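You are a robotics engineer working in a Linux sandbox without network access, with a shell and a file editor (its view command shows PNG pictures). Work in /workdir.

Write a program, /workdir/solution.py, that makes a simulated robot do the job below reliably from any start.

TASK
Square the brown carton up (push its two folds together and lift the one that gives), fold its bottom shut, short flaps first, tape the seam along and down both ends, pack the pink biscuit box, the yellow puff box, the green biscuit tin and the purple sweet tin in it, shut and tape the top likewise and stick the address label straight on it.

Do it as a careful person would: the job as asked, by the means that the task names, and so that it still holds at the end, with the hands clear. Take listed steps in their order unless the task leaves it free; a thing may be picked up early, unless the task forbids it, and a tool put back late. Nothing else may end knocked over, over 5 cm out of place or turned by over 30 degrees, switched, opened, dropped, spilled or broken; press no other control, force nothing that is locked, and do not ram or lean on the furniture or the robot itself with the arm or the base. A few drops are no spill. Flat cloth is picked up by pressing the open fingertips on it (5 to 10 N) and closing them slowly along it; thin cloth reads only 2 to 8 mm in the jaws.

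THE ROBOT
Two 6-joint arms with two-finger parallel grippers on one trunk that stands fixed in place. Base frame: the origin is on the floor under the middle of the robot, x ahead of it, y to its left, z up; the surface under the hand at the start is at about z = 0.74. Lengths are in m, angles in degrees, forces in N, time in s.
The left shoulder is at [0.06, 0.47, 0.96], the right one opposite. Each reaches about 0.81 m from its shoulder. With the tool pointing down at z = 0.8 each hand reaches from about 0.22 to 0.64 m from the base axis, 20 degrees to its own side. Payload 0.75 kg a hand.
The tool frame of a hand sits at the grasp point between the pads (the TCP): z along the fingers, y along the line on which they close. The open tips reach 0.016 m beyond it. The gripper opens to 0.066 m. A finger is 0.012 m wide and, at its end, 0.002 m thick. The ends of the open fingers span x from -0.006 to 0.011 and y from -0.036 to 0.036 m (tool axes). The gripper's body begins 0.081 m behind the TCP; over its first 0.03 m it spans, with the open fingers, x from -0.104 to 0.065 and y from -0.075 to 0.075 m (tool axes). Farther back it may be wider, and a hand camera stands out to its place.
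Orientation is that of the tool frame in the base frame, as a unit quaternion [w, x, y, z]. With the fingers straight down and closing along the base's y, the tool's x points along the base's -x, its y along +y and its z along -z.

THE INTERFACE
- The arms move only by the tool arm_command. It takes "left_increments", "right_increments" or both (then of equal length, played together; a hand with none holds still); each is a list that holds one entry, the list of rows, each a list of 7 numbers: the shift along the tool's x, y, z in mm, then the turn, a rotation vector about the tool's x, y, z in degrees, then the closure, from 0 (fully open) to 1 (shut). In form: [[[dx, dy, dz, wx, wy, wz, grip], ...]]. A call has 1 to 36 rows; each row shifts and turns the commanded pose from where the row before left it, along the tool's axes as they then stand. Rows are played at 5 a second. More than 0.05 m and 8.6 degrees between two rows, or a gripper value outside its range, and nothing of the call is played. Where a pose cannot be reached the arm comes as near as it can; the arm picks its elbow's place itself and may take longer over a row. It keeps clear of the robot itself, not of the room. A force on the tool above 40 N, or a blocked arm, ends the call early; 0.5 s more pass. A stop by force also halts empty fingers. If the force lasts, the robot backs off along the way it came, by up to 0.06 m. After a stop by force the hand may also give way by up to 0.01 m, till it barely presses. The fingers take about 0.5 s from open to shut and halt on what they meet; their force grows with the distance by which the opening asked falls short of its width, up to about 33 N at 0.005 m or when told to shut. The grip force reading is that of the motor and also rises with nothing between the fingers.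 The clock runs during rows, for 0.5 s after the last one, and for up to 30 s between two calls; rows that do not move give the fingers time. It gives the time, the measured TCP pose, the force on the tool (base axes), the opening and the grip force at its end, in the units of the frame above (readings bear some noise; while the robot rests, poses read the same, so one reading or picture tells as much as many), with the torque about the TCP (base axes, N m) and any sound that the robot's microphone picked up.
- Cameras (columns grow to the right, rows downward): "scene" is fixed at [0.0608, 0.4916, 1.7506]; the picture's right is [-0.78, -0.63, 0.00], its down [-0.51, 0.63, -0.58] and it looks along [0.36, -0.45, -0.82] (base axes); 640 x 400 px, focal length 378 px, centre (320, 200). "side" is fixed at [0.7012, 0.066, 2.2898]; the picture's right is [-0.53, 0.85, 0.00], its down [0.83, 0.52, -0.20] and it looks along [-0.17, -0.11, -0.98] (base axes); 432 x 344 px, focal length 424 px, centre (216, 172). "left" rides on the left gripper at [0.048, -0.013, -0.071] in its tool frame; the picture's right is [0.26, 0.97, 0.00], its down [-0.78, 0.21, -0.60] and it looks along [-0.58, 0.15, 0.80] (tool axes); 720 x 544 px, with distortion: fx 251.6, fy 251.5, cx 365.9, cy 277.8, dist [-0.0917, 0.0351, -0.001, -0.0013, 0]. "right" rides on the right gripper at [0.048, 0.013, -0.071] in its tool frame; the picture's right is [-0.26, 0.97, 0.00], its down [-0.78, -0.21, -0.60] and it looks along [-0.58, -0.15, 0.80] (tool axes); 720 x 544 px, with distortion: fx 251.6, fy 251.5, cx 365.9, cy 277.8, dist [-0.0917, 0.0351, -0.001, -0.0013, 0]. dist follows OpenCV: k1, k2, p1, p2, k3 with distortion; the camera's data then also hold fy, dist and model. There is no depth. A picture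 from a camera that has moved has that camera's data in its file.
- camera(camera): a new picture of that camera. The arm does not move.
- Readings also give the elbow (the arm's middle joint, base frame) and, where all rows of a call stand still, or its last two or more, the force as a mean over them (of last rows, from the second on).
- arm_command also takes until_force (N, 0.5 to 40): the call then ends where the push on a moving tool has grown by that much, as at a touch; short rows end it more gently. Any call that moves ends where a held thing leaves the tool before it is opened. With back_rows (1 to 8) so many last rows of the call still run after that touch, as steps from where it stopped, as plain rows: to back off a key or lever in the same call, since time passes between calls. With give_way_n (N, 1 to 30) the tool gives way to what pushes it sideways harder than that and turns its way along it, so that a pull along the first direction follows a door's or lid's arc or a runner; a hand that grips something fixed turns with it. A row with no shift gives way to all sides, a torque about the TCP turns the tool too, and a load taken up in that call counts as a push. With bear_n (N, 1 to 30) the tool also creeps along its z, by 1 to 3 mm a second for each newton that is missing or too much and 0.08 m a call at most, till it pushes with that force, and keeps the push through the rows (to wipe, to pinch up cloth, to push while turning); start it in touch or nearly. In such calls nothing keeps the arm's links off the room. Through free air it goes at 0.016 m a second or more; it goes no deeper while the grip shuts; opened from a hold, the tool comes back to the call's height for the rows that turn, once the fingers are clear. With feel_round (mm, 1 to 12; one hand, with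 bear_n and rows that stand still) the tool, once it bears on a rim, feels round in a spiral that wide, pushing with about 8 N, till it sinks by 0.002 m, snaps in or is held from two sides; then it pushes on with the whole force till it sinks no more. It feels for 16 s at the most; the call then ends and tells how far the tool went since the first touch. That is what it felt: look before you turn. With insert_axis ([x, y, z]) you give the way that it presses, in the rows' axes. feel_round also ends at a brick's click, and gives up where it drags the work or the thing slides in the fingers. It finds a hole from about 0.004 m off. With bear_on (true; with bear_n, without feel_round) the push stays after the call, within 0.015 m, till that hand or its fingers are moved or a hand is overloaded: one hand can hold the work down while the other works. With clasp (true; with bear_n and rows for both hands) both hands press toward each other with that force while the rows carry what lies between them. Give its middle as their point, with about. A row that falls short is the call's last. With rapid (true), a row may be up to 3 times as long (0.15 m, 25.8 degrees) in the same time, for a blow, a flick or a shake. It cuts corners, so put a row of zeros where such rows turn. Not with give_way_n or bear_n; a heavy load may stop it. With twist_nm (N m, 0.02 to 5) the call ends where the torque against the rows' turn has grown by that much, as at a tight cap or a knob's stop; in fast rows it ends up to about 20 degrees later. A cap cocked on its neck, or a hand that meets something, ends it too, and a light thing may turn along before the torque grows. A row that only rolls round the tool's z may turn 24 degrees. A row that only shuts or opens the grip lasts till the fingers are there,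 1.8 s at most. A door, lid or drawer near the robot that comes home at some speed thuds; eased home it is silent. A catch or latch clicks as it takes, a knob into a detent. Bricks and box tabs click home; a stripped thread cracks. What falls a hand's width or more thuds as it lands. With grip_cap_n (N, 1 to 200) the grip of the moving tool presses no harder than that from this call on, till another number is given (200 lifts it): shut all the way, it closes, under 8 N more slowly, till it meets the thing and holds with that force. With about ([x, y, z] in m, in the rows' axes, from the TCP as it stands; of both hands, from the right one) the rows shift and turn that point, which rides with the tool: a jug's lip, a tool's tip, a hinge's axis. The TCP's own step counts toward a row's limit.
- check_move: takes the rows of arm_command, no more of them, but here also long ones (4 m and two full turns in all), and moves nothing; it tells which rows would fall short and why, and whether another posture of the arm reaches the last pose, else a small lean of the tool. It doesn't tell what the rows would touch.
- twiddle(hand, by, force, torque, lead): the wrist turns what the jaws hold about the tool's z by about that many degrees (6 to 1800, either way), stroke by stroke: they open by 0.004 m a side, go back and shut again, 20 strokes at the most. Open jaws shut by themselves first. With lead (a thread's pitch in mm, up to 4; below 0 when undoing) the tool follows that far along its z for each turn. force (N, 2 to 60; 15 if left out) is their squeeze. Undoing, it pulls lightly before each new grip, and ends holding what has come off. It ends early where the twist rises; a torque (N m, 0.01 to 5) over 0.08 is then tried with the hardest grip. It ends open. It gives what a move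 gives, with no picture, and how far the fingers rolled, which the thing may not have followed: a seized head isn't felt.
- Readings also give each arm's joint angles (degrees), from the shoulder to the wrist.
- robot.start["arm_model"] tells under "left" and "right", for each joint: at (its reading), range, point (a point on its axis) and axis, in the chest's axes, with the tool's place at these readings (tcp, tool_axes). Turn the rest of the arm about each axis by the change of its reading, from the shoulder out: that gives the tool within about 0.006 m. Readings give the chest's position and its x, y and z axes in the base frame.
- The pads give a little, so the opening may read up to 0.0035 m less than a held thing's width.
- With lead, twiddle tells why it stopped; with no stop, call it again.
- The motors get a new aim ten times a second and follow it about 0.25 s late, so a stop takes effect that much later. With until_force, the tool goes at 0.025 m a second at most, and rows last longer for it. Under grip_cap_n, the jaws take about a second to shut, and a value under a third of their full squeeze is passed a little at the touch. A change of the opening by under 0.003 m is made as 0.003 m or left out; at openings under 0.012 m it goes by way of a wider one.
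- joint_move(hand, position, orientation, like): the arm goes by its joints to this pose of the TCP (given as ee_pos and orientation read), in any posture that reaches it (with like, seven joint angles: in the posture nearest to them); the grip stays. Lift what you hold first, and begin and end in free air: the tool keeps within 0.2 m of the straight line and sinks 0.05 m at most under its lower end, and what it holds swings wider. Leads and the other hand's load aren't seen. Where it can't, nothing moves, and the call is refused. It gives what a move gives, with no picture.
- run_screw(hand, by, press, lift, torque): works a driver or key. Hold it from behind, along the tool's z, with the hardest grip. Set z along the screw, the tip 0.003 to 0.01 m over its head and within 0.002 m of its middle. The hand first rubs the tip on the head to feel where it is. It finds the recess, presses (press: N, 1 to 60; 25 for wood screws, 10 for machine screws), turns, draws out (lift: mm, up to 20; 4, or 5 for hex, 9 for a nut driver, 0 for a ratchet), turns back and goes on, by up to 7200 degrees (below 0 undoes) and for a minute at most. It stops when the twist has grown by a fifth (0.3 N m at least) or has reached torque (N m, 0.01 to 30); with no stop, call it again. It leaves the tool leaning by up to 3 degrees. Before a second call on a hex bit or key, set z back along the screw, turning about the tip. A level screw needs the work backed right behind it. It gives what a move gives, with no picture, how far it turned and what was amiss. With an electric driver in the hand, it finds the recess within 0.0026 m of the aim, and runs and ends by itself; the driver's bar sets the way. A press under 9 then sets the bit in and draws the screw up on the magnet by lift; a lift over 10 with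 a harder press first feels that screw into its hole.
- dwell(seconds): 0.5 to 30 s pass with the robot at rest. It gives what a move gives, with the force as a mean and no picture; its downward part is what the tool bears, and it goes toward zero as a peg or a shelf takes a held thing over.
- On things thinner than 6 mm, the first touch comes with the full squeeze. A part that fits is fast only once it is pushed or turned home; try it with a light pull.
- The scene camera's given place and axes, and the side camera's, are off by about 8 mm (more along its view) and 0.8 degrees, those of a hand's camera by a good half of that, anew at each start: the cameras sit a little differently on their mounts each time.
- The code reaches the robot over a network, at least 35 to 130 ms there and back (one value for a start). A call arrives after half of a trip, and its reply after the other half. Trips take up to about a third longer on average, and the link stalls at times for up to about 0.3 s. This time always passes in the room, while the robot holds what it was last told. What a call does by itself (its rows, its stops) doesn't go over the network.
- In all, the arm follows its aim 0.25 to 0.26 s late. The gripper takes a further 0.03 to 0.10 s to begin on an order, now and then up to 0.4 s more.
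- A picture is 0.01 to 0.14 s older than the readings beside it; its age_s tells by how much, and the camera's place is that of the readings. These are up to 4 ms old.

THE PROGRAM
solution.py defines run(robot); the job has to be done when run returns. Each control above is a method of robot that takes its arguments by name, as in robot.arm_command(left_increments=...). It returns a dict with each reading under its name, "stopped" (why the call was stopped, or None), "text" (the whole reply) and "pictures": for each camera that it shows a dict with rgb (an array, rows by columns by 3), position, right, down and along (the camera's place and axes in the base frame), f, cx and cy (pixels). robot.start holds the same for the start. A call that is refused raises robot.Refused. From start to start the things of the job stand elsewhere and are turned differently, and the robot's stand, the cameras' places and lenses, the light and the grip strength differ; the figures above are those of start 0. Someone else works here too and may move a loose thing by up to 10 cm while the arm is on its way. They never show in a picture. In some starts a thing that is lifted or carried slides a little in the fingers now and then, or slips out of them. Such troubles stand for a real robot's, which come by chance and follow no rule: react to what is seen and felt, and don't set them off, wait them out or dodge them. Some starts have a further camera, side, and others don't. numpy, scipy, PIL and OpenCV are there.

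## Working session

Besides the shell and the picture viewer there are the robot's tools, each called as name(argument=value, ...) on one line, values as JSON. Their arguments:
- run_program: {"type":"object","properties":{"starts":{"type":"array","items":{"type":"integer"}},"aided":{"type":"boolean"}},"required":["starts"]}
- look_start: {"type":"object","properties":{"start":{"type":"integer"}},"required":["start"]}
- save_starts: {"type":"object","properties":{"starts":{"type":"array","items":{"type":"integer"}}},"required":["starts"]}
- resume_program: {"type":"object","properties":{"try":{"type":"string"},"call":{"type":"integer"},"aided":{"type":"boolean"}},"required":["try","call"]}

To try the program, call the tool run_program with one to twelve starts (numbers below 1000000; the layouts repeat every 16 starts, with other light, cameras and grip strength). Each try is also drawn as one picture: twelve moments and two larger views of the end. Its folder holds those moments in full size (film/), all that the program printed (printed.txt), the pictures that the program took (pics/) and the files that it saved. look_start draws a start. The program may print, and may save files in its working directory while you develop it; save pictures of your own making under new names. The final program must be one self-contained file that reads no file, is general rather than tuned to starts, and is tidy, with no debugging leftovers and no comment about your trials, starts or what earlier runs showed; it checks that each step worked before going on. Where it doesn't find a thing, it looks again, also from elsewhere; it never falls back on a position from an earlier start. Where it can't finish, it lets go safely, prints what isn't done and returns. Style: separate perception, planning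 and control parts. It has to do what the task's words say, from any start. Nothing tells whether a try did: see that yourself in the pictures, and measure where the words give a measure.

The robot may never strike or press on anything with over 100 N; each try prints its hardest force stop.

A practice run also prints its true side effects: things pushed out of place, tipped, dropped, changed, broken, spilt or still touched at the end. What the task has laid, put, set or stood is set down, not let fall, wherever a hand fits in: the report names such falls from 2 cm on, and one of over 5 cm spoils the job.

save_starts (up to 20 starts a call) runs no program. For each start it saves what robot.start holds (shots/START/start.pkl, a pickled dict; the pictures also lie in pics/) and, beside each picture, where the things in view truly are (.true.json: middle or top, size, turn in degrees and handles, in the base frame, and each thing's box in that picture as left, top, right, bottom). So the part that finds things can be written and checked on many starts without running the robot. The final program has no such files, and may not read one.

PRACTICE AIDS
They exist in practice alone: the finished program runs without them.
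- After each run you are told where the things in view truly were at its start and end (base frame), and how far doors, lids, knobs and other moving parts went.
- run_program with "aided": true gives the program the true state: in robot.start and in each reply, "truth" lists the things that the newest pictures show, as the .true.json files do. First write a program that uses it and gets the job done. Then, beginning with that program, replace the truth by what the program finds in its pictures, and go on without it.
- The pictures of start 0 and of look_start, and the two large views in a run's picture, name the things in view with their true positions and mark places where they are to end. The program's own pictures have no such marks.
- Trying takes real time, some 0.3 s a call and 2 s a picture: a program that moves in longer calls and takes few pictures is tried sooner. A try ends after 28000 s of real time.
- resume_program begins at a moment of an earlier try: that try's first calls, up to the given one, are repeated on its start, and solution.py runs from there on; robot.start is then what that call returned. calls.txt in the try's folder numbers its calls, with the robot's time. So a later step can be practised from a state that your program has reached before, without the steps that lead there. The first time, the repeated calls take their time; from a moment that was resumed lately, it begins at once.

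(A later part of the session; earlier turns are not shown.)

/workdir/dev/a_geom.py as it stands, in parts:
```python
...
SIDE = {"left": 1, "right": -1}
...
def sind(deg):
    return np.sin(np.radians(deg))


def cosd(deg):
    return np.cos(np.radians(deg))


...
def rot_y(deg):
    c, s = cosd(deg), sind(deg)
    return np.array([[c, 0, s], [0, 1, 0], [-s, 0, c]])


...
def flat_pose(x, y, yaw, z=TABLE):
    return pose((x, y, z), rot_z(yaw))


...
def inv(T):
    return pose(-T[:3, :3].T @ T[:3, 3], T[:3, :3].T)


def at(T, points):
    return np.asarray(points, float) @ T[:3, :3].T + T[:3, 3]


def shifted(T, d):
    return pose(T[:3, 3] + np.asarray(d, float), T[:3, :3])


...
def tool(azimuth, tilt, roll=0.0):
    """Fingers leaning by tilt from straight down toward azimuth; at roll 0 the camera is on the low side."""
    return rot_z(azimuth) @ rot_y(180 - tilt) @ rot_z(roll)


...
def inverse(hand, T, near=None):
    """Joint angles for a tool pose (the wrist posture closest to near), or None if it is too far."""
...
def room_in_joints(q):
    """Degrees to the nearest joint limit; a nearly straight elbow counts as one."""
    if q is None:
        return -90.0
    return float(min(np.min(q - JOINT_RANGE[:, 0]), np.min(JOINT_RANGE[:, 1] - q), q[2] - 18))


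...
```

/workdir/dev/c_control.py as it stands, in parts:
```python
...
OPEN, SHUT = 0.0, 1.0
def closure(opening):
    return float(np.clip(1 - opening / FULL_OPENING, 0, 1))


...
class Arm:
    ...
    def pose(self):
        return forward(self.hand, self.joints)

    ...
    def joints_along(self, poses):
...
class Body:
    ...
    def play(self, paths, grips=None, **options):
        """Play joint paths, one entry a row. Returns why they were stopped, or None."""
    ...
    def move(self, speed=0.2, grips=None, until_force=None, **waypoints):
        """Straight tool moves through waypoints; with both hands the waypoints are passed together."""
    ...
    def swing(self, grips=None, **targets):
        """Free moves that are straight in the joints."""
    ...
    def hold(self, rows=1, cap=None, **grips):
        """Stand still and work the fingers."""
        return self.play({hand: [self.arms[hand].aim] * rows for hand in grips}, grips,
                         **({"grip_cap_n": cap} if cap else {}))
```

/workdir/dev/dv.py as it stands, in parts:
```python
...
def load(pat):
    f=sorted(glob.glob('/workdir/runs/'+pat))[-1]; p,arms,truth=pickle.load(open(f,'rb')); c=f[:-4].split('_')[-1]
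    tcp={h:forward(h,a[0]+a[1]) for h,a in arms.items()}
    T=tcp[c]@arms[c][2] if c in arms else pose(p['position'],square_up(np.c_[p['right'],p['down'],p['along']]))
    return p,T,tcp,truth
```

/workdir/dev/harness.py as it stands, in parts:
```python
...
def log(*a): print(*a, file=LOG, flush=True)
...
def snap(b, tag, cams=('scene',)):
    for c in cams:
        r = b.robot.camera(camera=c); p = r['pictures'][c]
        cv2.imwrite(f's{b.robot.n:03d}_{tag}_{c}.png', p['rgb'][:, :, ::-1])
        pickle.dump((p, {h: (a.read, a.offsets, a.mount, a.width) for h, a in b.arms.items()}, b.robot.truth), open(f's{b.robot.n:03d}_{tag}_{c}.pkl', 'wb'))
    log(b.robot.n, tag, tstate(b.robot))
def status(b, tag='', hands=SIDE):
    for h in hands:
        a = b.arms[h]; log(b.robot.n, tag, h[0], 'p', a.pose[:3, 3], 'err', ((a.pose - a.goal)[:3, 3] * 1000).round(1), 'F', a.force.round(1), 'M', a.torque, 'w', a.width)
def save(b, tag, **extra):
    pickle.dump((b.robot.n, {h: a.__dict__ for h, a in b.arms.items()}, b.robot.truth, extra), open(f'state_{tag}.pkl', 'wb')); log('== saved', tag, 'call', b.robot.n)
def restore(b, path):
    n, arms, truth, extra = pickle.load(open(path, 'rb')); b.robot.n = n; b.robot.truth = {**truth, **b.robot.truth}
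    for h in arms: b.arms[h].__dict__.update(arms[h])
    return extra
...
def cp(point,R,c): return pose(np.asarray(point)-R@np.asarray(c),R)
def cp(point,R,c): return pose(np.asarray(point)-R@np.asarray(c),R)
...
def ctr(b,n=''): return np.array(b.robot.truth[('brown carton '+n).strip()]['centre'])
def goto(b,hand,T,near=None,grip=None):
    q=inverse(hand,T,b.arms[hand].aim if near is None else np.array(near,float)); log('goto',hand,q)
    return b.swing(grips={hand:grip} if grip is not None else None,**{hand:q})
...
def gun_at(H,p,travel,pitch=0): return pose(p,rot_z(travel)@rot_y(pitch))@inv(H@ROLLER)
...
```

View /workdir/v/a.png

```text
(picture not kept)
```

```bash
cd /workdir/dev; python3 -c "
exec(open('dv.py').read())
n,arms,truth,extra=pickle.load(open('../runs/037_start2/state_lean.pkl','rb'))
for k,v in truth.items(): print(v)
"; tail -30 ../runs/036_start2/log.txt
```

```text
{'name': 'brown carton', 'centre': [0.292, -0.032, 0.864], 'size': [0.22, 0.096, 0.004], 'yaw': -90.0, 'tilt': 88, 'foot_top_z': [0.816, 0.912], 'at': 150.9}
{'name': 'pink biscuit box', 'centre': [0.372, 0.39, 0.766], 'size': [0.09, 0.052, 0.036], 'yaw': -90.0, 'tilt': 0, 'foot_top_z': [0.748, 0.784], 'at': 150.9}
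{'name': 'brown carton inside', 'top': [0.367, -0.032, 0.908], 'size': [0.208, 0.138], 'yaw': -90.0, 'at': 150.9}
{'name': 'yellow puff box', 'centre': [0.468, 0.39, 0.766], 'size': [0.09, 0.052, 0.036], 'yaw': -90.0, 'tilt': 0, 'foot_top_z': [0.748, 0.784], 'at': 150.9}
{'name': 'green biscuit tin', 'centre': [0.372, 0.282, 0.766], 'size': [0.056, 0.056, 0.037], 'yaw': -90.0, 'tilt': 0, 'foot_top_z': [0.748, 0.785], 'at': 150.9}
{'name': 'purple sweet tin', 'centre': [0.473, 0.284, 0.766], 'size': [0.056, 0.056, 0.037], 'yaw': -90.0, 'tilt': 0, 'foot_top_z': [0.748, 0.785], 'at': 150.9}
{'name': 'address label', 'centre': [0.654, -0.345, 0.815], 'size': [0.076, 0.114, 0.0], 'yaw': -90.0, 'tilt': 0, 'foot_top_z': [0.814, 0.816], 'at': 150.9}
{'name': 'order board', 'centre': [0.42, 0.345, 0.744], 'size': [0.2, 0.19, 0.008], 'yaw': -90.0, 'tilt': 0, 'foot_top_z': [0.74, 0.748], 'at': 122.0}
{'name': 'brown carton back bottom flap', 'centre': [0.432, -0.037, 0.953], 'handles': [[0.423, -0.073, 0.982]], 'moves': 'turns', 'axis': [0.01, -1.0, 0.0], 'pivot': [0.444, -0.037, 0.917], 'now': 16.0, 'shut_open': [90.0, 0.0], 'at': 150.9}
{'name': 'brown carton front bottom flap', 'centre': [0.289, -0.032, 0.95], 'handles': [[0.288, 0.004, 0.98]], 'moves': 'turns', 'axis': [-0.01, 1.0, 0.0], 'pivot': [0.29, -0.032, 0.912], 'now': -0.1, 'shut_open': [90.0, 0.0], 'at': 150.9}
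{'name': 'brown carton left bottom flap', 'centre': [0.365, 0.039, 0.91], 'handles': [[0.388, 0.008, 0.911]], 'moves': 'turns', 'axis': [1.0, -0.04, 0.03], 'pivot': [0.367, 0.077, 0.911], 'now': 90.4, 'shut_open': [90.0, 0.0], 'at': 150.9}
{'name': 'brown carton right bottom flap', 'centre': [0.369, -0.108, 0.91], 'handles': [[0.346, -0.078, 0.91]], 'moves': 'turns', 'axis': [-1.0, 0.04, -0.03], 'pivot': [0.368, -0.146, 0.911], 'now': 90.2, 'shut_open': [90.0, 0.0], 'at': 150.9}
{'name': 'brown carton back wall', 'centre': [0.445, -0.037, 0.869], 'moves': 'turns', 'axis': [-0.03, 0.0, 1.0], 'pivot': [0.444, -0.147, 0.869], 'now': 92.4, 'shut_open': [90.0, 0.0], 'at': 150.9}
{'name': 'brown carton left wall', 'centre': [0.368, 0.077, 0.866], 'moves': 'turns', 'axis': [-0.03, 0.0, 1.0], 'pivot': [0.443, 0.073, 0.869], 'now': 87.6, 'shut_open': [90.0, 0.0], 'at': 150.9}
{'name': 'brown carton right wall', 'centre': [0.369, -0.146, 0.866], 'moves': 'turns', 'axis': [-0.03, 0.0, 1.0], 'pivot': [0.294, -0.142, 0.864], 'now': 87.6, 'shut_open': [90.0, 0.0], 'at': 150.9}
{'name': 'brown carton back top flap', 'centre': [0.449, -0.038, 0.778], 'handles': [[0.448, -0.038, 0.748]], 'moves': 'turns', 'axis': [-0.01, 1.0, 0.0], 'pivot': [0.451, -0.037, 0.816], 'now': 3.0, 'shut_open': [90.0, 0.0], 'at': 148.7}
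{'name': 'brown carton left top flap', 'centre': [0.371, 0.077, 0.784], 'handles': [[0.372, 0.077, 0.754]], 'moves': 'turns', 'axis': [-1.0, 0.04, -0.03], 'pivot': [0.37, 0.077, 0.822], 'now': 0.0, 'shut_open': [90.0, 0.0], 'at': 150.9}
{'name': 'blue tape gun', 'centre': [0.46, -0.37, 0.769], 'size': [0.307, 0.125, 0.058], 'yaw': 10.0, 'tilt': 0, 'foot_top_z': [0.74, 0.798], 'handles': [[0.371, -0.403, 0.769]], 'at': 89.2}
{'name': 'brown carton right top flap', 'centre': [0.372, -0.146, 0.784], 'handles': [[0.373, -0.147, 0.754]], 'moves': 'turns', 'axis': [1.0, -0.04, 0.03], 'pivot': [0.371, -0.146, 0.822], 'now': -0.1, 'shut_open': [90.0, 0.0], 'at': 150.9}
{'name': 'brown carton front top flap', 'centre': [0.537, -0.022, 0.742], 'handles': [[0.567, -0.022, 0.742]], 'moves': 'turns', 'axis': [0.0, -1.0, 0.0], 'pivot': [0.499, -0.022, 0.742], 'now': 0.3, 'shut_open': [90.0, 0.0], 'at': 108.2}
119 clear carton [0.287, -0.033, 0.864] yaw -90.0 tilt 90 bbf=1 btf=0 bw=92 fbf=1 ftf~0 lbf=56 ltf=0 lw=88 rbf=53 rtf=-0 rw=88 
[[ 1.     0.     0.     0.287]
 [ 0.     1.     0.    -0.036]
 [ 0.     0.     1.     0.912]
 [ 0.     0.     0.     1.   ]]
[[-1.     0.     0.     0.44 ]
 [ 0.    -1.     0.    -0.036]
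 [ 0.     0.     1.     0.912]
 [ 0.     0.     0.     1.   ]]
left [ 65.508  13.435  97.989   4.827  26.705 145.652] [ 58.252  22.16   94.892  18.577  22.494 127.285]
right [ 35.948  31.391  68.674  39.501  64.938 116.168] [ 40.422  25.134  89.114  44.775  51.53  108.736]
== saved at call 121
122 a15 l p [ 0.278 -0.028  0.978] err [-13.6  -2.4  -1.3] F [-7.3  6.3  1.5] M [-0.06 -0.12  0.15] w 0.0013
122 a15 r p [ 0.449 -0.06   0.979] err [ 16.3 -13.   -0.9] F [12.1  1.1  1.1] M [-0.12  0.12  0.21] w 0.0017
123 a15 carton [0.286, -0.034, 0.864] yaw -98.0 tilt 90 bbf=4 btf=0 bw=90 fbf=4 ftf=2 lbf=56 ltf~0 lw=90 rbf=53 rtf~-0 rw=90 
124 a30 l p [ 0.281 -0.033  0.978] err [-24.5  -7.3   2.7] F [-11.8  11.    5.7] M [ 0.03 -0.25  0.32] w 0.0007
124 a30 r p [ 0.449 -0.071  0.979] err [ 30.3 -23.7   4. ] F [15.   0.1  3.5] M [-0.15  0.18  0.38] w 0.001
125 a30 carton [0.288, -0.039, 0.864] yaw -100.0 tilt 90 bbf=4 btf=0 bw=90 fbf=4 ftf=1 lbf=56 ltf~0 lw=90 rbf=53 rtf~-0 rw=90 
== saved a90 call 125
128 rel carton [0.287, -0.031, 0.864] yaw -97.0 tilt 90 bbf=4 btf=0 bw=90 fbf=3 ftf=1 lbf=56 ltf~0 lw=90 rbf=53 rtf~-0 rw=90 
== saved rel call 128
```

```bash
cd /workdir/dev; cat > e5.py <<'E'
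def finger(point,R,w,toward,cx=0.0025):
    s=np.sign(R[:,1]@toward); return cp(point,R,(cx,s*(w/2+0.001),0.017))
def experiment(b):
    restore(b,'../035_start2/state_stands.pkl'); L,R=b.arms['left'],b.arms['right']
    c=(ctr(b)+ctr(b,'back wall'))/2; S=pose((c[0],c[1],0.9085)); log(c)
    Rt=tool(0,15,0)
    def tip(h,v,z,w=0.066):
        s=SIDE[h]; return S@finger((0.022,s*(0.11-v),z),Rt,w,-s*Y)
    def short(h,a,r=0.045,off=0.0035): return tip(h,r*sind(a)-off*cosd(a),r*cosd(a)+off*sind(a))
    b.swing(grips={'left':0,'right':0},**{h:inverse(h,short(h,0,0.11,off=0.035),(40,10,90,0,70,40)) for h in SIDE})
    b.move(0.1,**{h:short(h,0,0.055,off=0.02) for h in SIDE}); last=0
    for a,f in ((40,(3,0)),(80,(1,2))):
        for h in SIDE: b.arms[h].push=np.array([0,-SIDE[h]*f[0],-f[1]])
        b.move(0.05,**{h:[short(h,t,0.047) for t in np.linspace(last,a,5)] for h in SIDE}); last=a; status(b,f'a{a}'); snap(b,f'a{a}')
    for h in SIDE: b.arms[h].push=np.array([0,0,-3.])
    b.move(0.05,**{h:[tip(h,0.045,-0.01),tip(h,0.04,-0.03)] for h in SIDE}); status(b,'down'); snap(b,'down'); save(b,'down',S=S)
    for h in SIDE: b.arms[h].push=np.array([0,0,-0.])
    for ws in ((0.058,0.05,0.04,0.03),(0.024,0.018,0.018),(0.012,0.012)):
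        b.play({h:b.arms[h].joints_along([tip(h,max(w-0.004,0) if w<0.04 else 0.038,-0.03,w) for w in ws]) for h in SIDE},{h:[closure(w) for w in ws] for h in SIDE}); status(b,f'w{ws[-1]}'); snap(b,f'w{ws[-1]*1000:.0f}')
    save(b,'pinched',S=S)
    ws=(0.03,0.05,0.066,0.066)
    b.play({h:b.arms[h].joints_along([tip(h,w-0.008,-0.03,w) for w in ws]) for h in SIDE},{h:[closure(w) for w in ws] for h in SIDE})
    b.move(0.1,**{h:tip(h,0.055,0.10) for h in SIDE}); snap(b,'rel'); b.hold(10,left=0); snap(b,'rel2'); save(b,'rel',S=S)
E
./mk e5.py
```

```text
(no output)
```

resume_program(try="035_start2", call=100, aided=true)

```text
start 2: the program ran to its end; ended at 160 s after 19 calls; force stops 0; side effects: none; picture: runs/038_start2/film.png
truly, at the start (base frame, m): brown carton middle [0.45, 0.045, 0.742], turned -90.0 degrees; pink biscuit box middle [0.372, 0.39, 0.766], turned -90.0 degrees; brown carton inside top [0.407, 0.045, 0.818], turned -90.0 degrees; yellow puff box middle [0.468, 0.39, 0.766], turned -90.0 degrees; green biscuit tin middle [0.372, 0.282, 0.766], turned -90.0 degrees; purple sweet tin middle [0.468, 0.282, 0.766], turned -90.0 degrees; address label middle [0.654, -0.345, 0.815], turned -90.0 degrees; order board middle [0.42, 0.345, 0.744], turned -90.0 degrees; brown carton back bottom flap middle [0.363, -0.105, 0.751], turned to 0.0 degrees (shut 90.0, open 0.0); brown carton front bottom flap middle [0.363, 0.045, 0.742], turned to 0.0 degrees (shut 90.0, open 0.0); brown carton left bottom flap middle [0.367, 0.08, 0.748], turned to 0.0 degrees (shut 90.0, open 0.0); brown carton right bottom flap middle [0.367, -0.14, 0.744], turned to -0.0 degrees (shut 90.0, open 0.0); brown carton back wall middle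 [0.45, -0.105, 0.751], turned to 178.0 degrees (shut 90.0, open 0.0); brown carton left wall middle [0.45, 0.08, 0.748], turned to 2.0 degrees (shut 90.0, open 0.0); brown carton right wall middle [0.45, -0.14, 0.744], turned to 2.0 degrees (shut 90.0, open 0.0); brown carton back top flap middle [0.536, -0.105, 0.751], turned to 0.0 degrees (shut 90.0, open 0.0)
truly, at the end (base frame, m): brown carton middle [0.299, -0.035, 0.864], turned -90.0 degrees; pink biscuit box middle [0.372, 0.39, 0.766], turned -90.0 degrees; brown carton inside top [0.376, -0.035, 0.906], turned -90.0 degrees; yellow puff box middle [0.468, 0.39, 0.766], turned -90.0 degrees; green biscuit tin middle [0.372, 0.282, 0.766], turned -90.0 degrees; purple sweet tin middle [0.473, 0.284, 0.766], turned -90.0 degrees; address label middle [0.654, -0.345, 0.815], turned -90.0 degrees; brown carton right bottom flap middle [0.376, -0.109, 0.909], turned to 89.2 degrees (shut 90.0, open 0.0); brown carton left bottom flap middle [0.376, 0.038, 0.91], turned to 87.3 degrees (shut 90.0, open 0.0); brown carton back bottom flap middle [0.452, -0.036, 0.95], turned to 1.2 degrees (shut 90.0, open 0.0); brown carton front bottom flap middle [0.3, -0.035, 0.95], turned to 1.2 degrees (shut 90.0, open 0.0); brown carton right wall middle [0.376, -0.147, 0.864], turned to 89.4 degrees (shut 90.0, open 0.0); brown carton left wall middle [0.377, 0.076, 0.864], turned to 89.4 degrees (shut 90.0, open 0.0); brown carton back wall middle [0.453, -0.036, 0.864], turned to 90.6 degrees (shut 90.0, open 0.0); brown carton right top flap middle [0.376, -0.147, 0.782], turned to -0.1 degrees (shut 90.0, open 0.0); brown carton left top flap middle [0.377, 0.076, 0.782], turned to 0.0 degrees (shut 90.0, open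 0.0)
truly, parts that move: brown carton back bottom flap turns from 90 (shut) to 0 (open) degrees: 0 at the start, 0 to 1.2 on the way, 1.2 at the end; brown carton front bottom flap turns from 90 (shut) to 0 (open) degrees: 0 at the start, 0 to 1.2 on the way, 1.2 at the end; brown carton left bottom flap turns from 90 (shut) to 0 (open) degrees: 0 at the start, -0.2 to 155.7 on the way, 87.3 at the end; brown carton right bottom flap turns from 90 (shut) to 0 (open) degrees: -0 at the start, -0 to 162.8 on the way, 89.2 at the end; brown carton back wall turns from 90 (shut) to 0 (open) degrees: 178 at the start, 90 to 178 on the way, 90.6 at the end; brown carton left wall turns from 90 (shut) to 0 (open) degrees: 2 at the start, 2 to 90 on the way, 89.4 at the end; brown carton right wall turns from 90 (shut) to 0 (open) degrees: 2 at the start, 2 to 90 on the way, 89.4 at the end; brown carton back top flap turns from 90 (shut) to 0 (open) degrees: 0 at the start, 0 to 2.3 on the way, 2.3 at the end
```

```bash
cd /workdir/dev; ./last "s*_scene.png" -c 4 -s 1.3 --crop 150,40,420,300
```

```text
038_start2/
[ 0.37  -0.036  0.864]
103 a40 l p [0.392 0.083 0.964] err [ 2.4  2.3 -0. ] F [-3.   9.4  0.9] M [-0.04  0.01 -0.08] w 0.0653
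103 a40 r p [ 0.394 -0.156  0.964] err [ 3.8 -3.8  0.1] F [-2.1 -8.2  1.1] M [0.13 0.   0.02] w 0.0653
104 a40 carton [0.297, -0.033, 0.864] yaw -90.0 tilt 90 bbf=1 btf=2 bw=92 fbf=1 ftf~0 lbf=39 ltf=0 lw=88 rbf=38 rtf=-0 rw=88 
105 a80 l p [0.392 0.066 0.938] err [2.  3.6 0.7] F [-2.2  4.5  3.7] M [ 0.03  0.12 -0.03] w 0.0653
105 a80 r p [ 0.395 -0.138  0.939] err [ 5.2 -4.1  1.7] F [ 1.2 -2.6  5.7] M [-0.03  0.11  0.02] w 0.0653
106 a80 carton [0.298, -0.032, 0.864] yaw -90.0 tilt 90 bbf=1 btf~2 bw=92 fbf=1 ftf~0 lbf=76 ltf=0 lw=88 rbf=76 rtf=-0 rw=88 
107 down l p [0.392 0.067 0.898] err [ 1.7 -0.7  2.6] F [0.8 0.4 5.5] M [-0.08  0.11  0.  ] w 0.066
107 down r p [ 0.394 -0.139  0.898] err [3.5 0.6 2.6] F [ 1.1 -0.2  6. ] M [ 0.07  0.09 -0.04] w 0.066
108 down carton [0.297, -0.032, 0.864] yaw -90.0 tilt 90 bbf=1 btf~2 bw=92 fbf=1 ftf~0 lbf=123 ltf=0 lw=88 rbf=125 rtf=-0 rw=88 
== saved down call 108
   ! 109 150.8 stopped in row 4 (left hand): the held thing left the tool; the commanded pose is now the measured one
109 w0.03 l p [0.392 0.065 0.899] err [0. 0. 0.] F [-2.3  3.5 -1. ] M [-0.2  -0.1  -0.07] w 0.0284
109 w0.03 r p [ 0.395 -0.137  0.898] err [0. 0. 0.] F [-0.3  0.2 -0.1] M [ 0.16 -0.02  0.01] w 0.0297
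110 w30 carton [0.298, -0.034, 0.864] yaw -90.0 tilt 90 bbf=1 btf~2 bw=91 fbf=1 ftf~0 lbf=136 ltf=0 lw=89 rbf=138 rtf=-0 rw=89 
   ! 111 152.3 stopped in row 3 (right hand): the held thing left the tool; the commanded pose is now the measured one
111 w0.018 l p [0.396 0.07  0.902] err [0. 0. 0.] F [-1.4  0.5 -0.7] M [-0.11 -0.09 -0.05] w 0.0172
111 w0.018 r p [ 0.395 -0.143  0.902] err [0. 0. 0.] F [-1.1  0.6 -0.4] M [ 0.07 -0.03  0.02] w 0.0175
112 w18 carton [0.301, -0.035, 0.864] yaw -91.0 tilt 88 bbf=1 btf~2 bw=90 fbf=1 ftf~0 lbf=152 ltf=0 lw=90 rbf=151 rtf=-0 rw=90 
   ! 113 153.8 stopped in row 2 (right hand): the held thing left the tool; the commanded pose is now the measured one
113 w0.012 l p [0.394 0.073 0.902] err [0. 0. 0.] F [-0.8  0.2  1.1] M [-0.06 -0.05 -0.07] w 0.0139
113 w0.012 r p [ 0.396 -0.146  0.901] err [0. 0. 0.] F [1.1 2.6 3.1] M [-0.03  0.08 -0.04] w 0.0125
114 w12 carton [0.299, -0.035, 0.865] yaw -90.0 tilt 90 bbf=1 btf~2 bw=90 fbf=1 ftf~0 lbf=156 ltf=0 lw=90 rbf=159 rtf=-0 rw=90 
== saved pinched call 114
117 rel carton [0.299, -0.035, 0.864] yaw -90.0 tilt 90 bbf=1 btf~2 bw=91 fbf=1 ftf~0 lbf=87 ltf=0 lw=89 rbf=89 rtf=-0 rw=89 
119 rel2 carton [0.299, -0.035, 0.864] yaw -90.0 tilt 90 bbf=1 btf~2 bw=91 fbf=1 ftf~0 lbf=87 ltf=0 lw=89 rbf=89 rtf=-0 rw=89 
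== saved rel call 119
```

View /workdir/v/a.png

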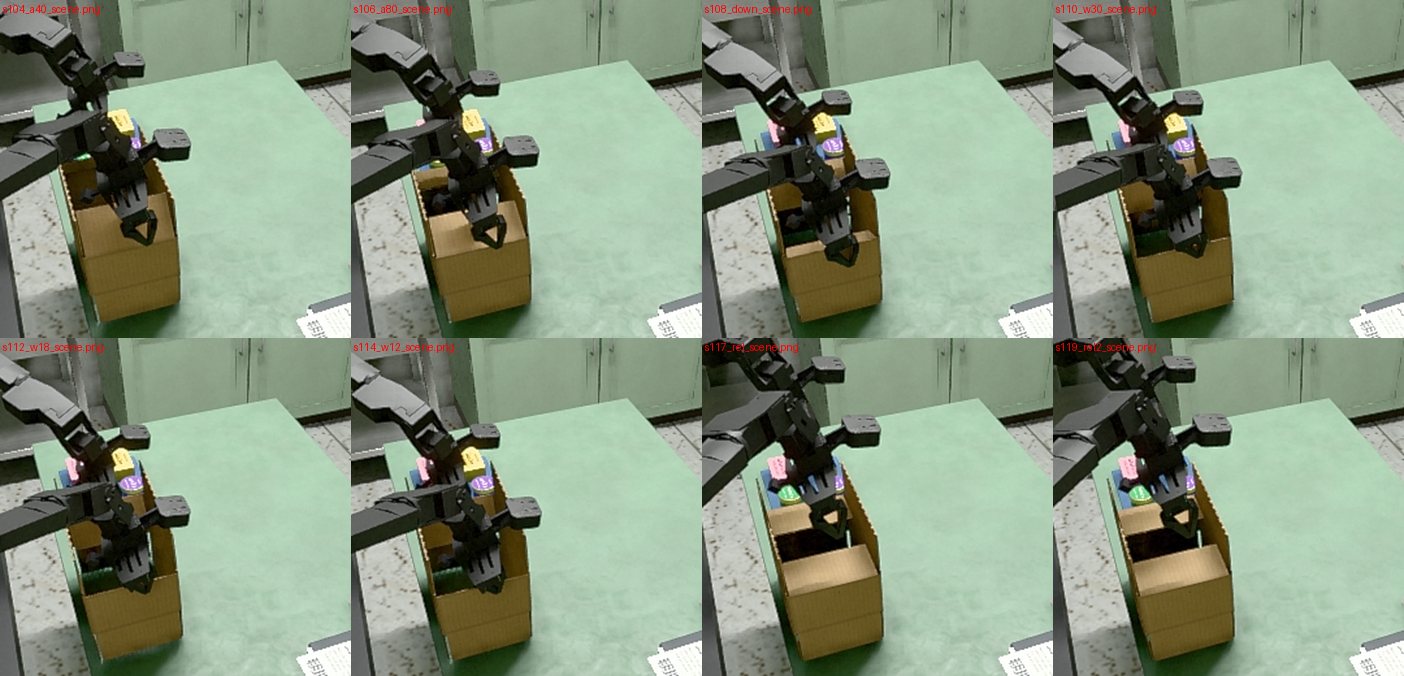

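```bash
cd /workdir/runs; for r in 024 025 028; do echo "# $r"; sed -n '/^def experiment/,$p' ${r}_start2/solution.py; done; grep -h "goto" 025_start2/log.txt
```

```text
# 024
def experiment(b):
    restore(b,'../021_start2/state_begin.pkl'); L,R=b.arms['left'],b.arms['right']
    G=flat_pose(0.46,-0.37,10,0.769)
    for k,(x,z,tilt,roll) in enumerate([(-0.032,-0.0215,26,0),(-0.040,-0.0215,0,0),(-0.034,-0.022,34,180),(-0.032,-0.014,26,0)]):
        T=G@cp((x,-0.018,z),tool(0,tilt,roll),(0,0,0.016)); R.load=NO_LOAD
        goto(b,'right',shifted(T,(-0.01,0,0.11)),grip=closure(0.04)); b.move(0.08,right=[shifted(T,(-0.005,0,0.02)),T]); status(b,'at',['right'])
        b.hold(5,right=SHUT); H=inv(R.pose)@G
        if k==0: T=shifted(T,(-0.04,0,0)); b.move(0.05,right=T)
        R.load=(0.42,at(H,(0.02,0,0)))
        b.move(0.05,right=shifted(T,(0,0,0.09))); b.hold(10,right=SHUT); status(b,'up',['right']); snap(b,'up',['scene']); log('GUN',k,b.robot.truth['blue tape gun']['tilt'],gun_true(b)[:3,3], 'model',(R.pose@H)[:3,3]); save(b,f'up{k}',H=H)
        b.move(0.05,right=shifted(T,(0,0,0.02))); R.load=NO_LOAD; b.move(0.03,right=T); b.hold(3,right=closure(0.04)); b.move(0.1,right=shifted(T,(-0.01,0,0.11))); snap(b,'down',['right']); G=gun_true(b); log(b.robot.truth['blue tape gun'])
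# 025
def experiment(b):
    H=restore(b,'../024_start2/state_up1.pkl')['H']; L,R=b.arms['left'],b.arms['right']
    b.place('right',shifted(R.pose,(0,0,0.1)))
    y=-0.10; z=0.752+0.012
    goto(b,'right',gun_at(H,(0.55,y,0.86),180)); b.hold(2,right=SHUT); status(b,'upright',['right'])
    Tl=cp((0.47,0.06,0.750),tool(-90,20),(0,0,0.016))
    goto(b,'left',shifted(Tl,(0,0,0.06))); b.move(0.06,left=Tl); L.push=np.array([0,0,-12.]); b.hold(2,left=0)
    snap(b,'above',['left','right']); log(b.robot.truth['blue tape gun'],'model',(R.pose@H)[:3,3]); save(b,'above',H=H)
    def rep(tag):
        status(b,tag,['right']); snap(b,tag,['left']); log('  gun-model',((gun_true(b)-R.pose@H)[:3,3]*1000).round(1),'roller',(R.pose@H@ROLLER)[:3,3])
    b.move(0.05,right=gun_at(H,(0.55,y,z+0.004),180)); rep('near')
    R.push=np.array([0,0,-4.]); b.move(0.02,right=gun_at(H,(0.55,y,z),180)); rep('touch')
    for x in (0.53,0.48,0.42):
        b.move(0.04,right=gun_at(H,(x,y,z),180)); rep(f'x{x*100:.0f}')
    save(b,'laid',H=H); R.push=np.zeros(3)
    b.move(0.04,right=gun_at(H,(0.39,y,z+0.015),180)); rep('lift')
    for p in (-30,-60,-80):
        b.move(0.04,right=gun_at(H,(0.38,y,z+0.012),180,p)); rep(f'p{-p}')
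    b.move(0.04,right=gun_at(H,(0.34,y,z+0.02),180,-85)); rep('pull')
    log(b.robot.truth.keys())
# 028
def experiment(b):
    H=restore(b,'../025_start2/state_above.pkl')['H']; L,R=b.arms['left'],b.arms['right']
    y=0.078; z=0.759
    def rep(tag):
        status(b,tag,['right']); snap(b,tag,['left'])
    L.push=np.zeros(3); b.move(0.1,left=shifted(L.goal,(0,0,0.06)))
    goto(b,'left',cp((0.45,0.19,0.86),tool(-90,45),(0,0,0.016)))
    b.move(0.1,right=gun_at(H,(0.46,y,z+0.03),180))
    for pitch,f in ((0,8),(-30,8)):
        R.push=np.zeros(3); b.move(0.05,right=gun_at(H,(0.46,y,z+0.01),180,pitch))
        R.push=np.array([0,0,-f]); b.move(0.02,right=gun_at(H,(0.46,y,z-0.002),180,pitch)); b.hold(4,right=SHUT); status(b,'press',['right'])
        b.move(0.03,right=gun_at(H,(0.42,y,z-0.002),180,pitch)); rep(f'fwd{pitch}')
        b.move(0.03,right=gun_at(H,(0.37,y,z-0.002),180,pitch)); rep(f'fwdd{pitch}')
        R.push=np.zeros(3); b.move(0.05,right=gun_at(H,(0.37,y,z+0.02),180,pitch))
    rep('up')
goto right [ 22.477  28.921  94.879 103.469  71.047  18.865]
goto left [ 39.345  44.846  68.195  18.735  55.436 -59.789]
```

```bash
cd /workdir/runs; ls 025_start2/*.png 026_start2/*.png; python3 ../dev/mont.py $(ls 025_start2/s*left.png | tail -2) -g 0.7 -c 2 -r
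```

```text
025_start2/film.png
025_start2/s027_above_left.png
025_start2/s028_above_right.png
025_start2/s030_near_left.png
025_start2/s032_touch_left.png
025_start2/s034_x53_left.png
025_start2/s036_x48_left.png
025_start2/s038_x42_left.png
025_start2/s040_lift_left.png
025_start2/s042_p30_left.png
025_start2/s044_p60_left.png
025_start2/s046_p80_left.png
025_start2/s048_pull_left.png
026_start2/film.png
026_start2/s030_near_left.png
026_start2/s032_touch_left.png
026_start2/s034_x53_left.png
026_start2/s036_x48_left.png
026_start2/s038_x42_left.png
026_start2/s040_lift_left.png
026_start2/s042_p30_left.png
026_start2/s044_p60_left.png
026_start2/s046_p80_left.png
026_start2/s048_pull_left.png
```

View /workdir/v/a.png

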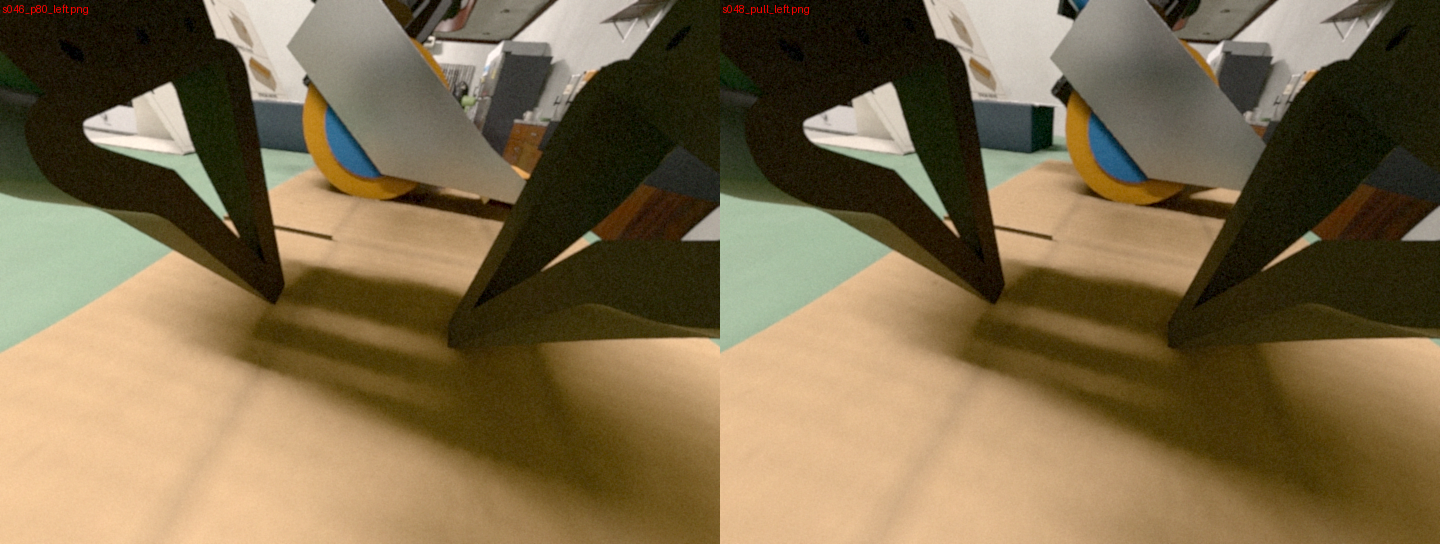

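```bash
cd /workdir/dev; cat > e5.py <<'E'
def finger(point,R,w,toward,cx=0.0025):
    s=np.sign(R[:,1]@toward); return cp(point,R,(cx,s*(w/2+0.001),0.017))
def experiment(b):
    restore(b,'../038_start2/state_rel.pkl'); L,R=b.arms['left'],b.arms['right']
    c=(ctr(b)+ctr(b,'back wall'))/2; S=pose((c[0],c[1],0.9125)); log(c)
    def long(h,a,r=0.052,off=0.0035):
        s=SIDE[h]; side=-s
        p=(side*(0.075-r*sind(a)+off*cosd(a)),s*0.004,r*cosd(a)+off*sind(a))
        return S@cp(p,rot_y(side*12)@tool(-90*s,32,180),(0,0,0.017))
    b.move(0.15,**{h:shifted(b.arms[h].goal,(0,0.03*SIDE[h],0.02)) for h in SIDE})
    b.swing(grips={'left':closure(0.002),'right':closure(0.002)},**{h:inverse(h,long(h,0,0.11,off=0.025),b.arms[h].aim) for h in SIDE})
    b.move(0.1,**{h:long(h,0,0.055,off=0.022) for h in SIDE}); last=0
    for a,f in ((40,(3,0)),(88,(0,3))):
        for h in SIDE: b.arms[h].push=np.array([SIDE[h]*f[0],0,-f[1]])
        b.move(0.05,**{h:[long(h,t) for t in np.linspace(last,a,5)] for h in SIDE}); last=a; status(b,f'a{a}'); snap(b,f'a{a}')
    for h in SIDE: b.arms[h].push=np.zeros(3)
    b.move(0.1,**{h:[long(h,60),long(h,35),shifted(long(h,35),(0,0.05*SIDE[h],0.06))] for h in SIDE}); snap(b,'rel'); save(b,'long',S=S)
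    def hold(z,w,y=0.055): return S@cp((0,y,z),tool(-90,30,180),(-0.003,0,0.017))
    b.move(0.15,left=hold(0.07,0.066),right=shifted(R.goal,(0,-0.1,0)),grips={'left':0})
    b.move(0.05,left=hold(0.03,0.066)); L.push=np.array([0,0,-8.]); b.move(0.05,left=hold(0.003,0.066)); status(b,'held'); snap(b,'held',['scene','left']); save(b,'held',S=S)
    G=flat_pose(0.46,-0.37,10,0.769)
    T=G@cp((-0.040,-0.018,-0.0215),tool(0,0),(0,0,0.016))
    goto(b,'right',shifted(T,(0,0,0.2)),grip=closure(0.04)); snap(b,'gun',['right']); b.move(0.1,right=[shifted(T,(0,0,0.02)),T]); status(b,'at',['right'])
    b.hold(5,right=SHUT); H=inv(R.pose)@G
    T=shifted(T,(-0.04,0,0)); b.move(0.05,right=T); R.load=(0.42,at(H,(0.02,0,0)))
    b.move(0.1,right=shifted(T,(0,0,0.15)))
    goto(b,'right',gun_at(H,at(S,(0,-0.17,-0.03)),90,0),near=(30,20,100,-100,70,20)); status(b,'ready'); snap(b,'ready',['scene','left','right']); save(b,'ready',S=S,H=H)
E
./mk e5.py; python3 - <<'E'
exec(open('dv.py').read())
exec(open('harness.py').read().split("def gun_true")[1].split('\n',2)[2].split('def with_x')[0])
H=pickle.load(open('../runs/025_start2/state_above.pkl','rb'))[3]['H']; print(H)
for xc in (0.376,0.42):
 for y,z,p in ((-0.17,0.88,0),(-0.16,0.87,-45),(-0.14,0.93,0),(0.07,0.93,0),(0.09,0.87,0),(0.09,0.87,45),(0.09,0.87,70)):
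    T=gun_at(H,(xc,y,z),90,p); q=inverse('right',T,np.array([90,20,100,-100,70,20])); print(xc,y,z,p,T[:3,3],None if q is None else q.round(),room_in_joints(q))
E
```

```text
[[-1.    -0.001 -0.004 -0.04 ]
 [-0.001  1.     0.01   0.016]
 [ 0.004  0.01  -1.     0.001]
 [ 0.     0.     0.     1.   ]]
0.376 -0.17 0.88 0 [ 0.377 -0.095  1.047] [  73.   19.  108. -100.   77.  -87.] 49.1995443863285
0.376 -0.16 0.87 -45 [ 0.377 -0.225  1.041] [  65.    1.  135. -108.   73.  -31.] 42.80572228318073
0.376 -0.14 0.93 0 [ 0.377 -0.065  1.097] [ 74.  19.  97. -97.  76. -99.] 49.81032528564353
0.376 0.07 0.93 0 [0.377 0.145 1.097] None -90.0
0.376 0.09 0.87 0 [0.377 0.165 1.037] None -90.0
0.376 0.09 0.87 45 [0.377 0.261 0.935] None -90.0
0.376 0.09 0.87 70 [0.377 0.273 0.857] None -90.0
0.42 -0.17 0.88 0 [ 0.421 -0.095  1.047] [  67.   21.  104. -103.   72.  -88.] 48.91797266396411
0.42 -0.16 0.87 -45 [ 0.421 -0.225  1.041] [  57.    4.  131. -114.   67.  -30.] 47.28675910282621
0.42 -0.14 0.93 0 [ 0.421 -0.065  1.097] [  68.   21.   93.  -99.   71. -100.] 48.993540198423446
0.42 0.07 0.93 0 [0.421 0.145 1.097] None -90.0
0.42 0.09 0.87 0 [0.421 0.165 1.037] None -90.0
0.42 0.09 0.87 45 [0.421 0.261 0.935] None -90.0
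0.42 0.09 0.87 70 [0.421 0.273 0.857] None -90.0
```

```bash
cd /workdir/dev; python3 - <<'E'
exec(open('dv.py').read())
exec(open('harness.py').read().split("def gun_true")[1].split('\n',2)[2].split('def with_x')[0])
H=pickle.load(open('../runs/025_start2/state_above.pkl','rb'))[3]['H']
for yaw in (0,15,30,45,60,90):
  print('yaw',yaw)
  for xc in (0.36,0.40,0.44,0.48):
    row=[]
    for yc in (-0.16,-0.12,-0.08,-0.04,0,0.04):
        m=99
        for top in (0.9125,0.8415):
          for v,z,p in ((-0.13,-0.04,0),(-0.13,-0.04,-30),(-0.12,0.016,0),(0.11,0.016,0),(0.125,0,30),(0.125,-0.04,30),(0.125,-0.04,0)):
            P=at(flat_pose(xc,yc,yaw,top),(0,v,z)); T=gun_at(H,P,90+yaw,p); q=inverse('right',T,np.array([70,20,100,-100,70,-60])); 
            w=T[:3,3]-0.2*T[:3,2]
            m=min(m,room_in_joints(q), 99 if (w[0]>0.19 or w[2]>0.98) else -1)
        row.append(round(m))
    print('  ',xc,row)
E
sed -i 's|status(b,.held.); snap|S=shifted(S,(0.03,-0.11,0)); b.move(0.05,left=hold(0.003,0.066)); status(b,"held"); snap|' e5.py; sed -i 's|near=(30,20,100,-100,70,20)|near=(70,20,100,-100,70,-80)|; s|right=shifted(R.goal,(0,-0.1,0))|right=shifted(R.goal,(0,-0.2,0))|' e5.py; ./mk e5.py
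```

```text
yaw 0
   0.36 [-3, -90, -90, -90, -90, -90]
   0.4 [-9, -90, -90, -90, -90, -90]
   0.44 [-90, -90, -90, -90, -90, -90]
   0.48 [-90, -90, -90, -90, -90, -90]
yaw 15
   0.36 [-1, -1, -90, -90, -90, -90]
   0.4 [-1, -1, -90, -90, -90, -90]
   0.44 [-1, -1, -90, -90, -90, -90]
   0.48 [6, 0, -90, -90, -90, -90]
yaw 30
   0.36 [-3, -3, -1, -1, -90, -90]
   0.4 [-1, -2, -1, -1, -90, -90]
   0.44 [-2, -4, -4, -1, -90, -90]
   0.48 [-3, -4, -2, -1, -90, -90]
yaw 45
   0.36 [-1, -4, -2, -4, -1, -4]
   0.4 [-1, -1, -4, -2, -3, -1]
   0.44 [-1, -1, -1, -4, -2, -3]
   0.48 [-1, -1, -1, -1, -4, -2]
yaw 60
   0.36 [-2, -1, -1, -1, -1, -1]
   0.4 [-1, -3, -1, -1, -1, -1]
   0.44 [-4, -1, -1, -4, -1, -1]
   0.48 [-4, -5, -4, -1, -1, -1]
yaw 90
   0.36 [-1, -1, -4, -1, -1, -1]
   0.4 [-1, -1, -1, -2, -4, -1]
   0.44 [-1, -1, -1, -1, -1, -90]
   0.48 [11, 8, -2, -90, -90, -90]
```

resume_program(try="038_start2", call=119, aided=true)

```text
start 2: the program ran to its end; ended at 199 s after 25 calls; force stops 0; side effects: post gun is still touched; post carton back bottom is still touched; post carton front bottom is still touched; picture: runs/039_start2/film.png
truly, at the start (base frame, m): brown carton middle [0.45, 0.045, 0.742], turned -90.0 degrees; pink biscuit box middle [0.372, 0.39, 0.766], turned -90.0 degrees; brown carton inside top [0.407, 0.045, 0.818], turned -90.0 degrees; yellow puff box middle [0.468, 0.39, 0.766], turned -90.0 degrees; green biscuit tin middle [0.372, 0.282, 0.766], turned -90.0 degrees; purple sweet tin middle [0.468, 0.282, 0.766], turned -90.0 degrees; address label middle [0.654, -0.345, 0.815], turned -90.0 degrees; order board middle [0.42, 0.345, 0.744], turned -90.0 degrees; brown carton back bottom flap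 middle [0.363, -0.105, 0.751], turned to 0.0 degrees (shut 90.0, open 0.0); brown carton front bottom flap middle [0.363, 0.045, 0.742], turned to 0.0 degrees (shut 90.0, open 0.0); brown carton left bottom flap middle [0.367, 0.08, 0.748], turned to 0.0 degrees (shut 90.0, open 0.0); brown carton right bottom flap middle [0.367, -0.14, 0.744], turned to -0.0 degrees (shut 90.0, open 0.0); brown carton back wall middle [0.45, -0.105, 0.751], turned to 178.0 degrees (shut 90.0, open 0.0); brown carton left wall middle [0.45, 0.08, 0.748], turned to 2.0 degrees (shut 90.0, open 0.0); brown carton right wall middle [0.45, -0.14, 0.744], turned to 2.0 degrees (shut 90.0, open 0.0); brown carton back top flap middle [0.536, -0.105, 0.751], turned to 0.0 degrees (shut 90.0, open 0.0)
truly, at the end (base frame, m): brown carton middle [0.285, -0.112, 0.867], turned -111.0 degrees; pink biscuit box middle [0.372, 0.39, 0.766], turned -90.0 degrees; brown carton inside top [0.357, -0.139, 0.909], turned -111.0 degrees; yellow puff box middle [0.468, 0.39, 0.766], turned -90.0 degrees; green biscuit tin middle [0.372, 0.282, 0.766], turned -90.0 degrees; purple sweet tin middle [0.473, 0.284, 0.766], turned -90.0 degrees; address label middle [0.654, -0.345, 0.815], turned -90.0 degrees; brown carton left bottom flap middle [0.387, -0.067, 0.91], turned to 87.7 degrees (shut 90.0, open 0.0); blue tape gun middle [0.414, -0.286, 1.032], turned -89.0 degrees; brown carton back bottom flap middle [0.437, -0.161, 0.952], turned to -8.6 degrees (shut 90.0, open 0.0); brown carton left wall middle [0.399, -0.032, 0.864], turned to 92.4 degrees (shut 90.0, open 0.0); brown carton front bottom flap middle [0.32, -0.123, 0.927], turned to 71.6 degrees (shut 90.0, open 0.0); brown carton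 back wall middle [0.431, -0.161, 0.866], turned to 87.6 degrees (shut 90.0, open 0.0); brown carton right bottom flap middle [0.33, -0.203, 0.913], turned to 89.2 degrees (shut 90.0, open 0.0); brown carton left top flap middle [0.398, -0.034, 0.781], turned to -1.4 degrees (shut 90.0, open 0.0); brown carton back top flap middle [0.425, -0.162, 0.78], turned to 7.1 degrees (shut 90.0, open 0.0)
truly, parts that move: brown carton back bottom flap turns from 90 (shut) to 0 (open) degrees: 0 at the start, -8.6 to 66.7 on the way, -8.6 at the end; brown carton front bottom flap turns from 90 (shut) to 0 (open) degrees: 0 at the start, 0 to 71.6 on the way, 71.6 at the end; brown carton left bottom flap turns from 90 (shut) to 0 (open) degrees: 0 at the start, -0.2 to 155.7 on the way, 87.7 at the end; brown carton right bottom flap turns from 90 (shut) to 0 (open) degrees: -0 at the start, -0 to 162.8 on the way, 89.2 at the end; brown carton back wall turns from 90 (shut) to 0 (open) degrees: 178 at the start, 87.6 to 178 on the way, 87.6 at the end; brown carton left wall turns from 90 (shut) to 0 (open) degrees: 2 at the start, 2 to 92.4 on the way, 92.4 at the end; brown carton right wall turns from 90 (shut) to 0 (open) degrees: 2 at the start, 2 to 92.2 on the way, 91.9 at the end; brown carton back top flap turns from 90 (shut) to 0 (open) degrees: 0 at the start, 0 to 16.4 on the way, 7.1 at the end
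```

```bash
cd /workdir/dev; ./last "s*.png" -c 4 -s 0.65
```

```text
039_start2/
[ 0.376 -0.036  0.864]
123 a40 l p [ 0.324 -0.027  0.983] err [-4.8 -4.4 14.8] F [-7.   3.1  3. ] M [ 0.11  0.05 -0.08] w 0.0007
123 a40 r p [ 0.436 -0.055  0.984] err [12.3 -6.9 15. ] F [12.4  4.   3.7] M [-0.1  -0.01  0.04] w 0.0017
124 a40 carton [0.302, -0.039, 0.864] yaw -93.0 tilt 90 bbf=25 btf=1 bw=91 fbf=27 ftf=1 lbf=87 ltf=0 lw=89 rbf=89 rtf~-0 rw=89 
125 a88 l p [ 0.345 -0.032  0.951] err [-4.6 -9.  18.9] F [-0.4 -1.6  7.6] M [-0.03 -0.02 -0.08] w 0.0013
125 a88 r p [ 0.411 -0.051  0.951] err [ 9.3 -2.3 18.6] F [ 1.4 -2.6  7.5] M [-0.01  0.13  0.07] w 0.0026
126 a88 carton [0.305, -0.039, 0.864] yaw -93.0 tilt 90 bbf=67 btf=3 bw=91 fbf=62 ftf=-1 lbf=88 ltf=0 lw=89 rbf=89 rtf~-0 rw=89 
128 rel carton [0.303, -0.035, 0.864] yaw -93.0 tilt 90 bbf=31 btf=1 bw=92 fbf=29 ftf~-1 lbf=88 ltf=0 lw=88 rbf=89 rtf=-0 rw=88 
== saved long call 128
132 held l p [ 0.427 -0.078  0.975] err [20.9  6.2 43. ] F [-4.6 10.  15.3] M [-0.02 -0.15  0.01] w 0.0647
132 held r p [ 0.429 -0.298  1.038] err [2.1 0.8 7.2] F [4.  0.7 0.3] M [ 0.06 -0.06 -0.04] w 0.0026
134 held carton [0.306, -0.13, 0.864] yaw -101.0 tilt 90 bbf=-2 btf=7 bw=88 fbf=62 ftf=-1 lbf=87 ltf=-1 lw=92 rbf=89 rtf~-0 rw=92 
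== saved held call 134
goto right [ 11.7     4.891 102.625  -0.     72.484   1.7  ]
136 gun carton [0.3, -0.129, 0.863] yaw -101.0 tilt 90 bbf=-8 btf=5 bw=88 fbf=69 ftf~-1 lbf=88 ltf=-1 lw=92 rbf=89 rtf~-0 rw=92 
137 at r p [ 0.428 -0.391  0.77 ] err [4.7 3.5 6.3] F [1.3 0.6 2.5] M [-0.04  0.09  0.03] w 0.0396
goto right [  57.356    0.242  134.855 -113.133   68.001  -75.489]
141 ready l p [ 0.415 -0.082  0.942] err [ 9.1  2.4 10. ] F [-1.6  4.2  6.2] M [-0.12 -0.08  0.04] w 0.0653
141 ready r p [ 0.412 -0.254  1.05 ] err [ 4.6 -9.4  4.6] F [ 2.9 -0.2 -5.6] M [0.06 0.14 0.02] w 0.0218
144 ready carton [0.285, -0.112, 0.867] yaw -111.0 tilt 90 bbf=-9 btf=7 bw=88 fbf=72 ftf~-1 lbf=88 ltf=-1 lw=92 rbf=89 rtf~1 rw~92 
== saved ready call 144
```

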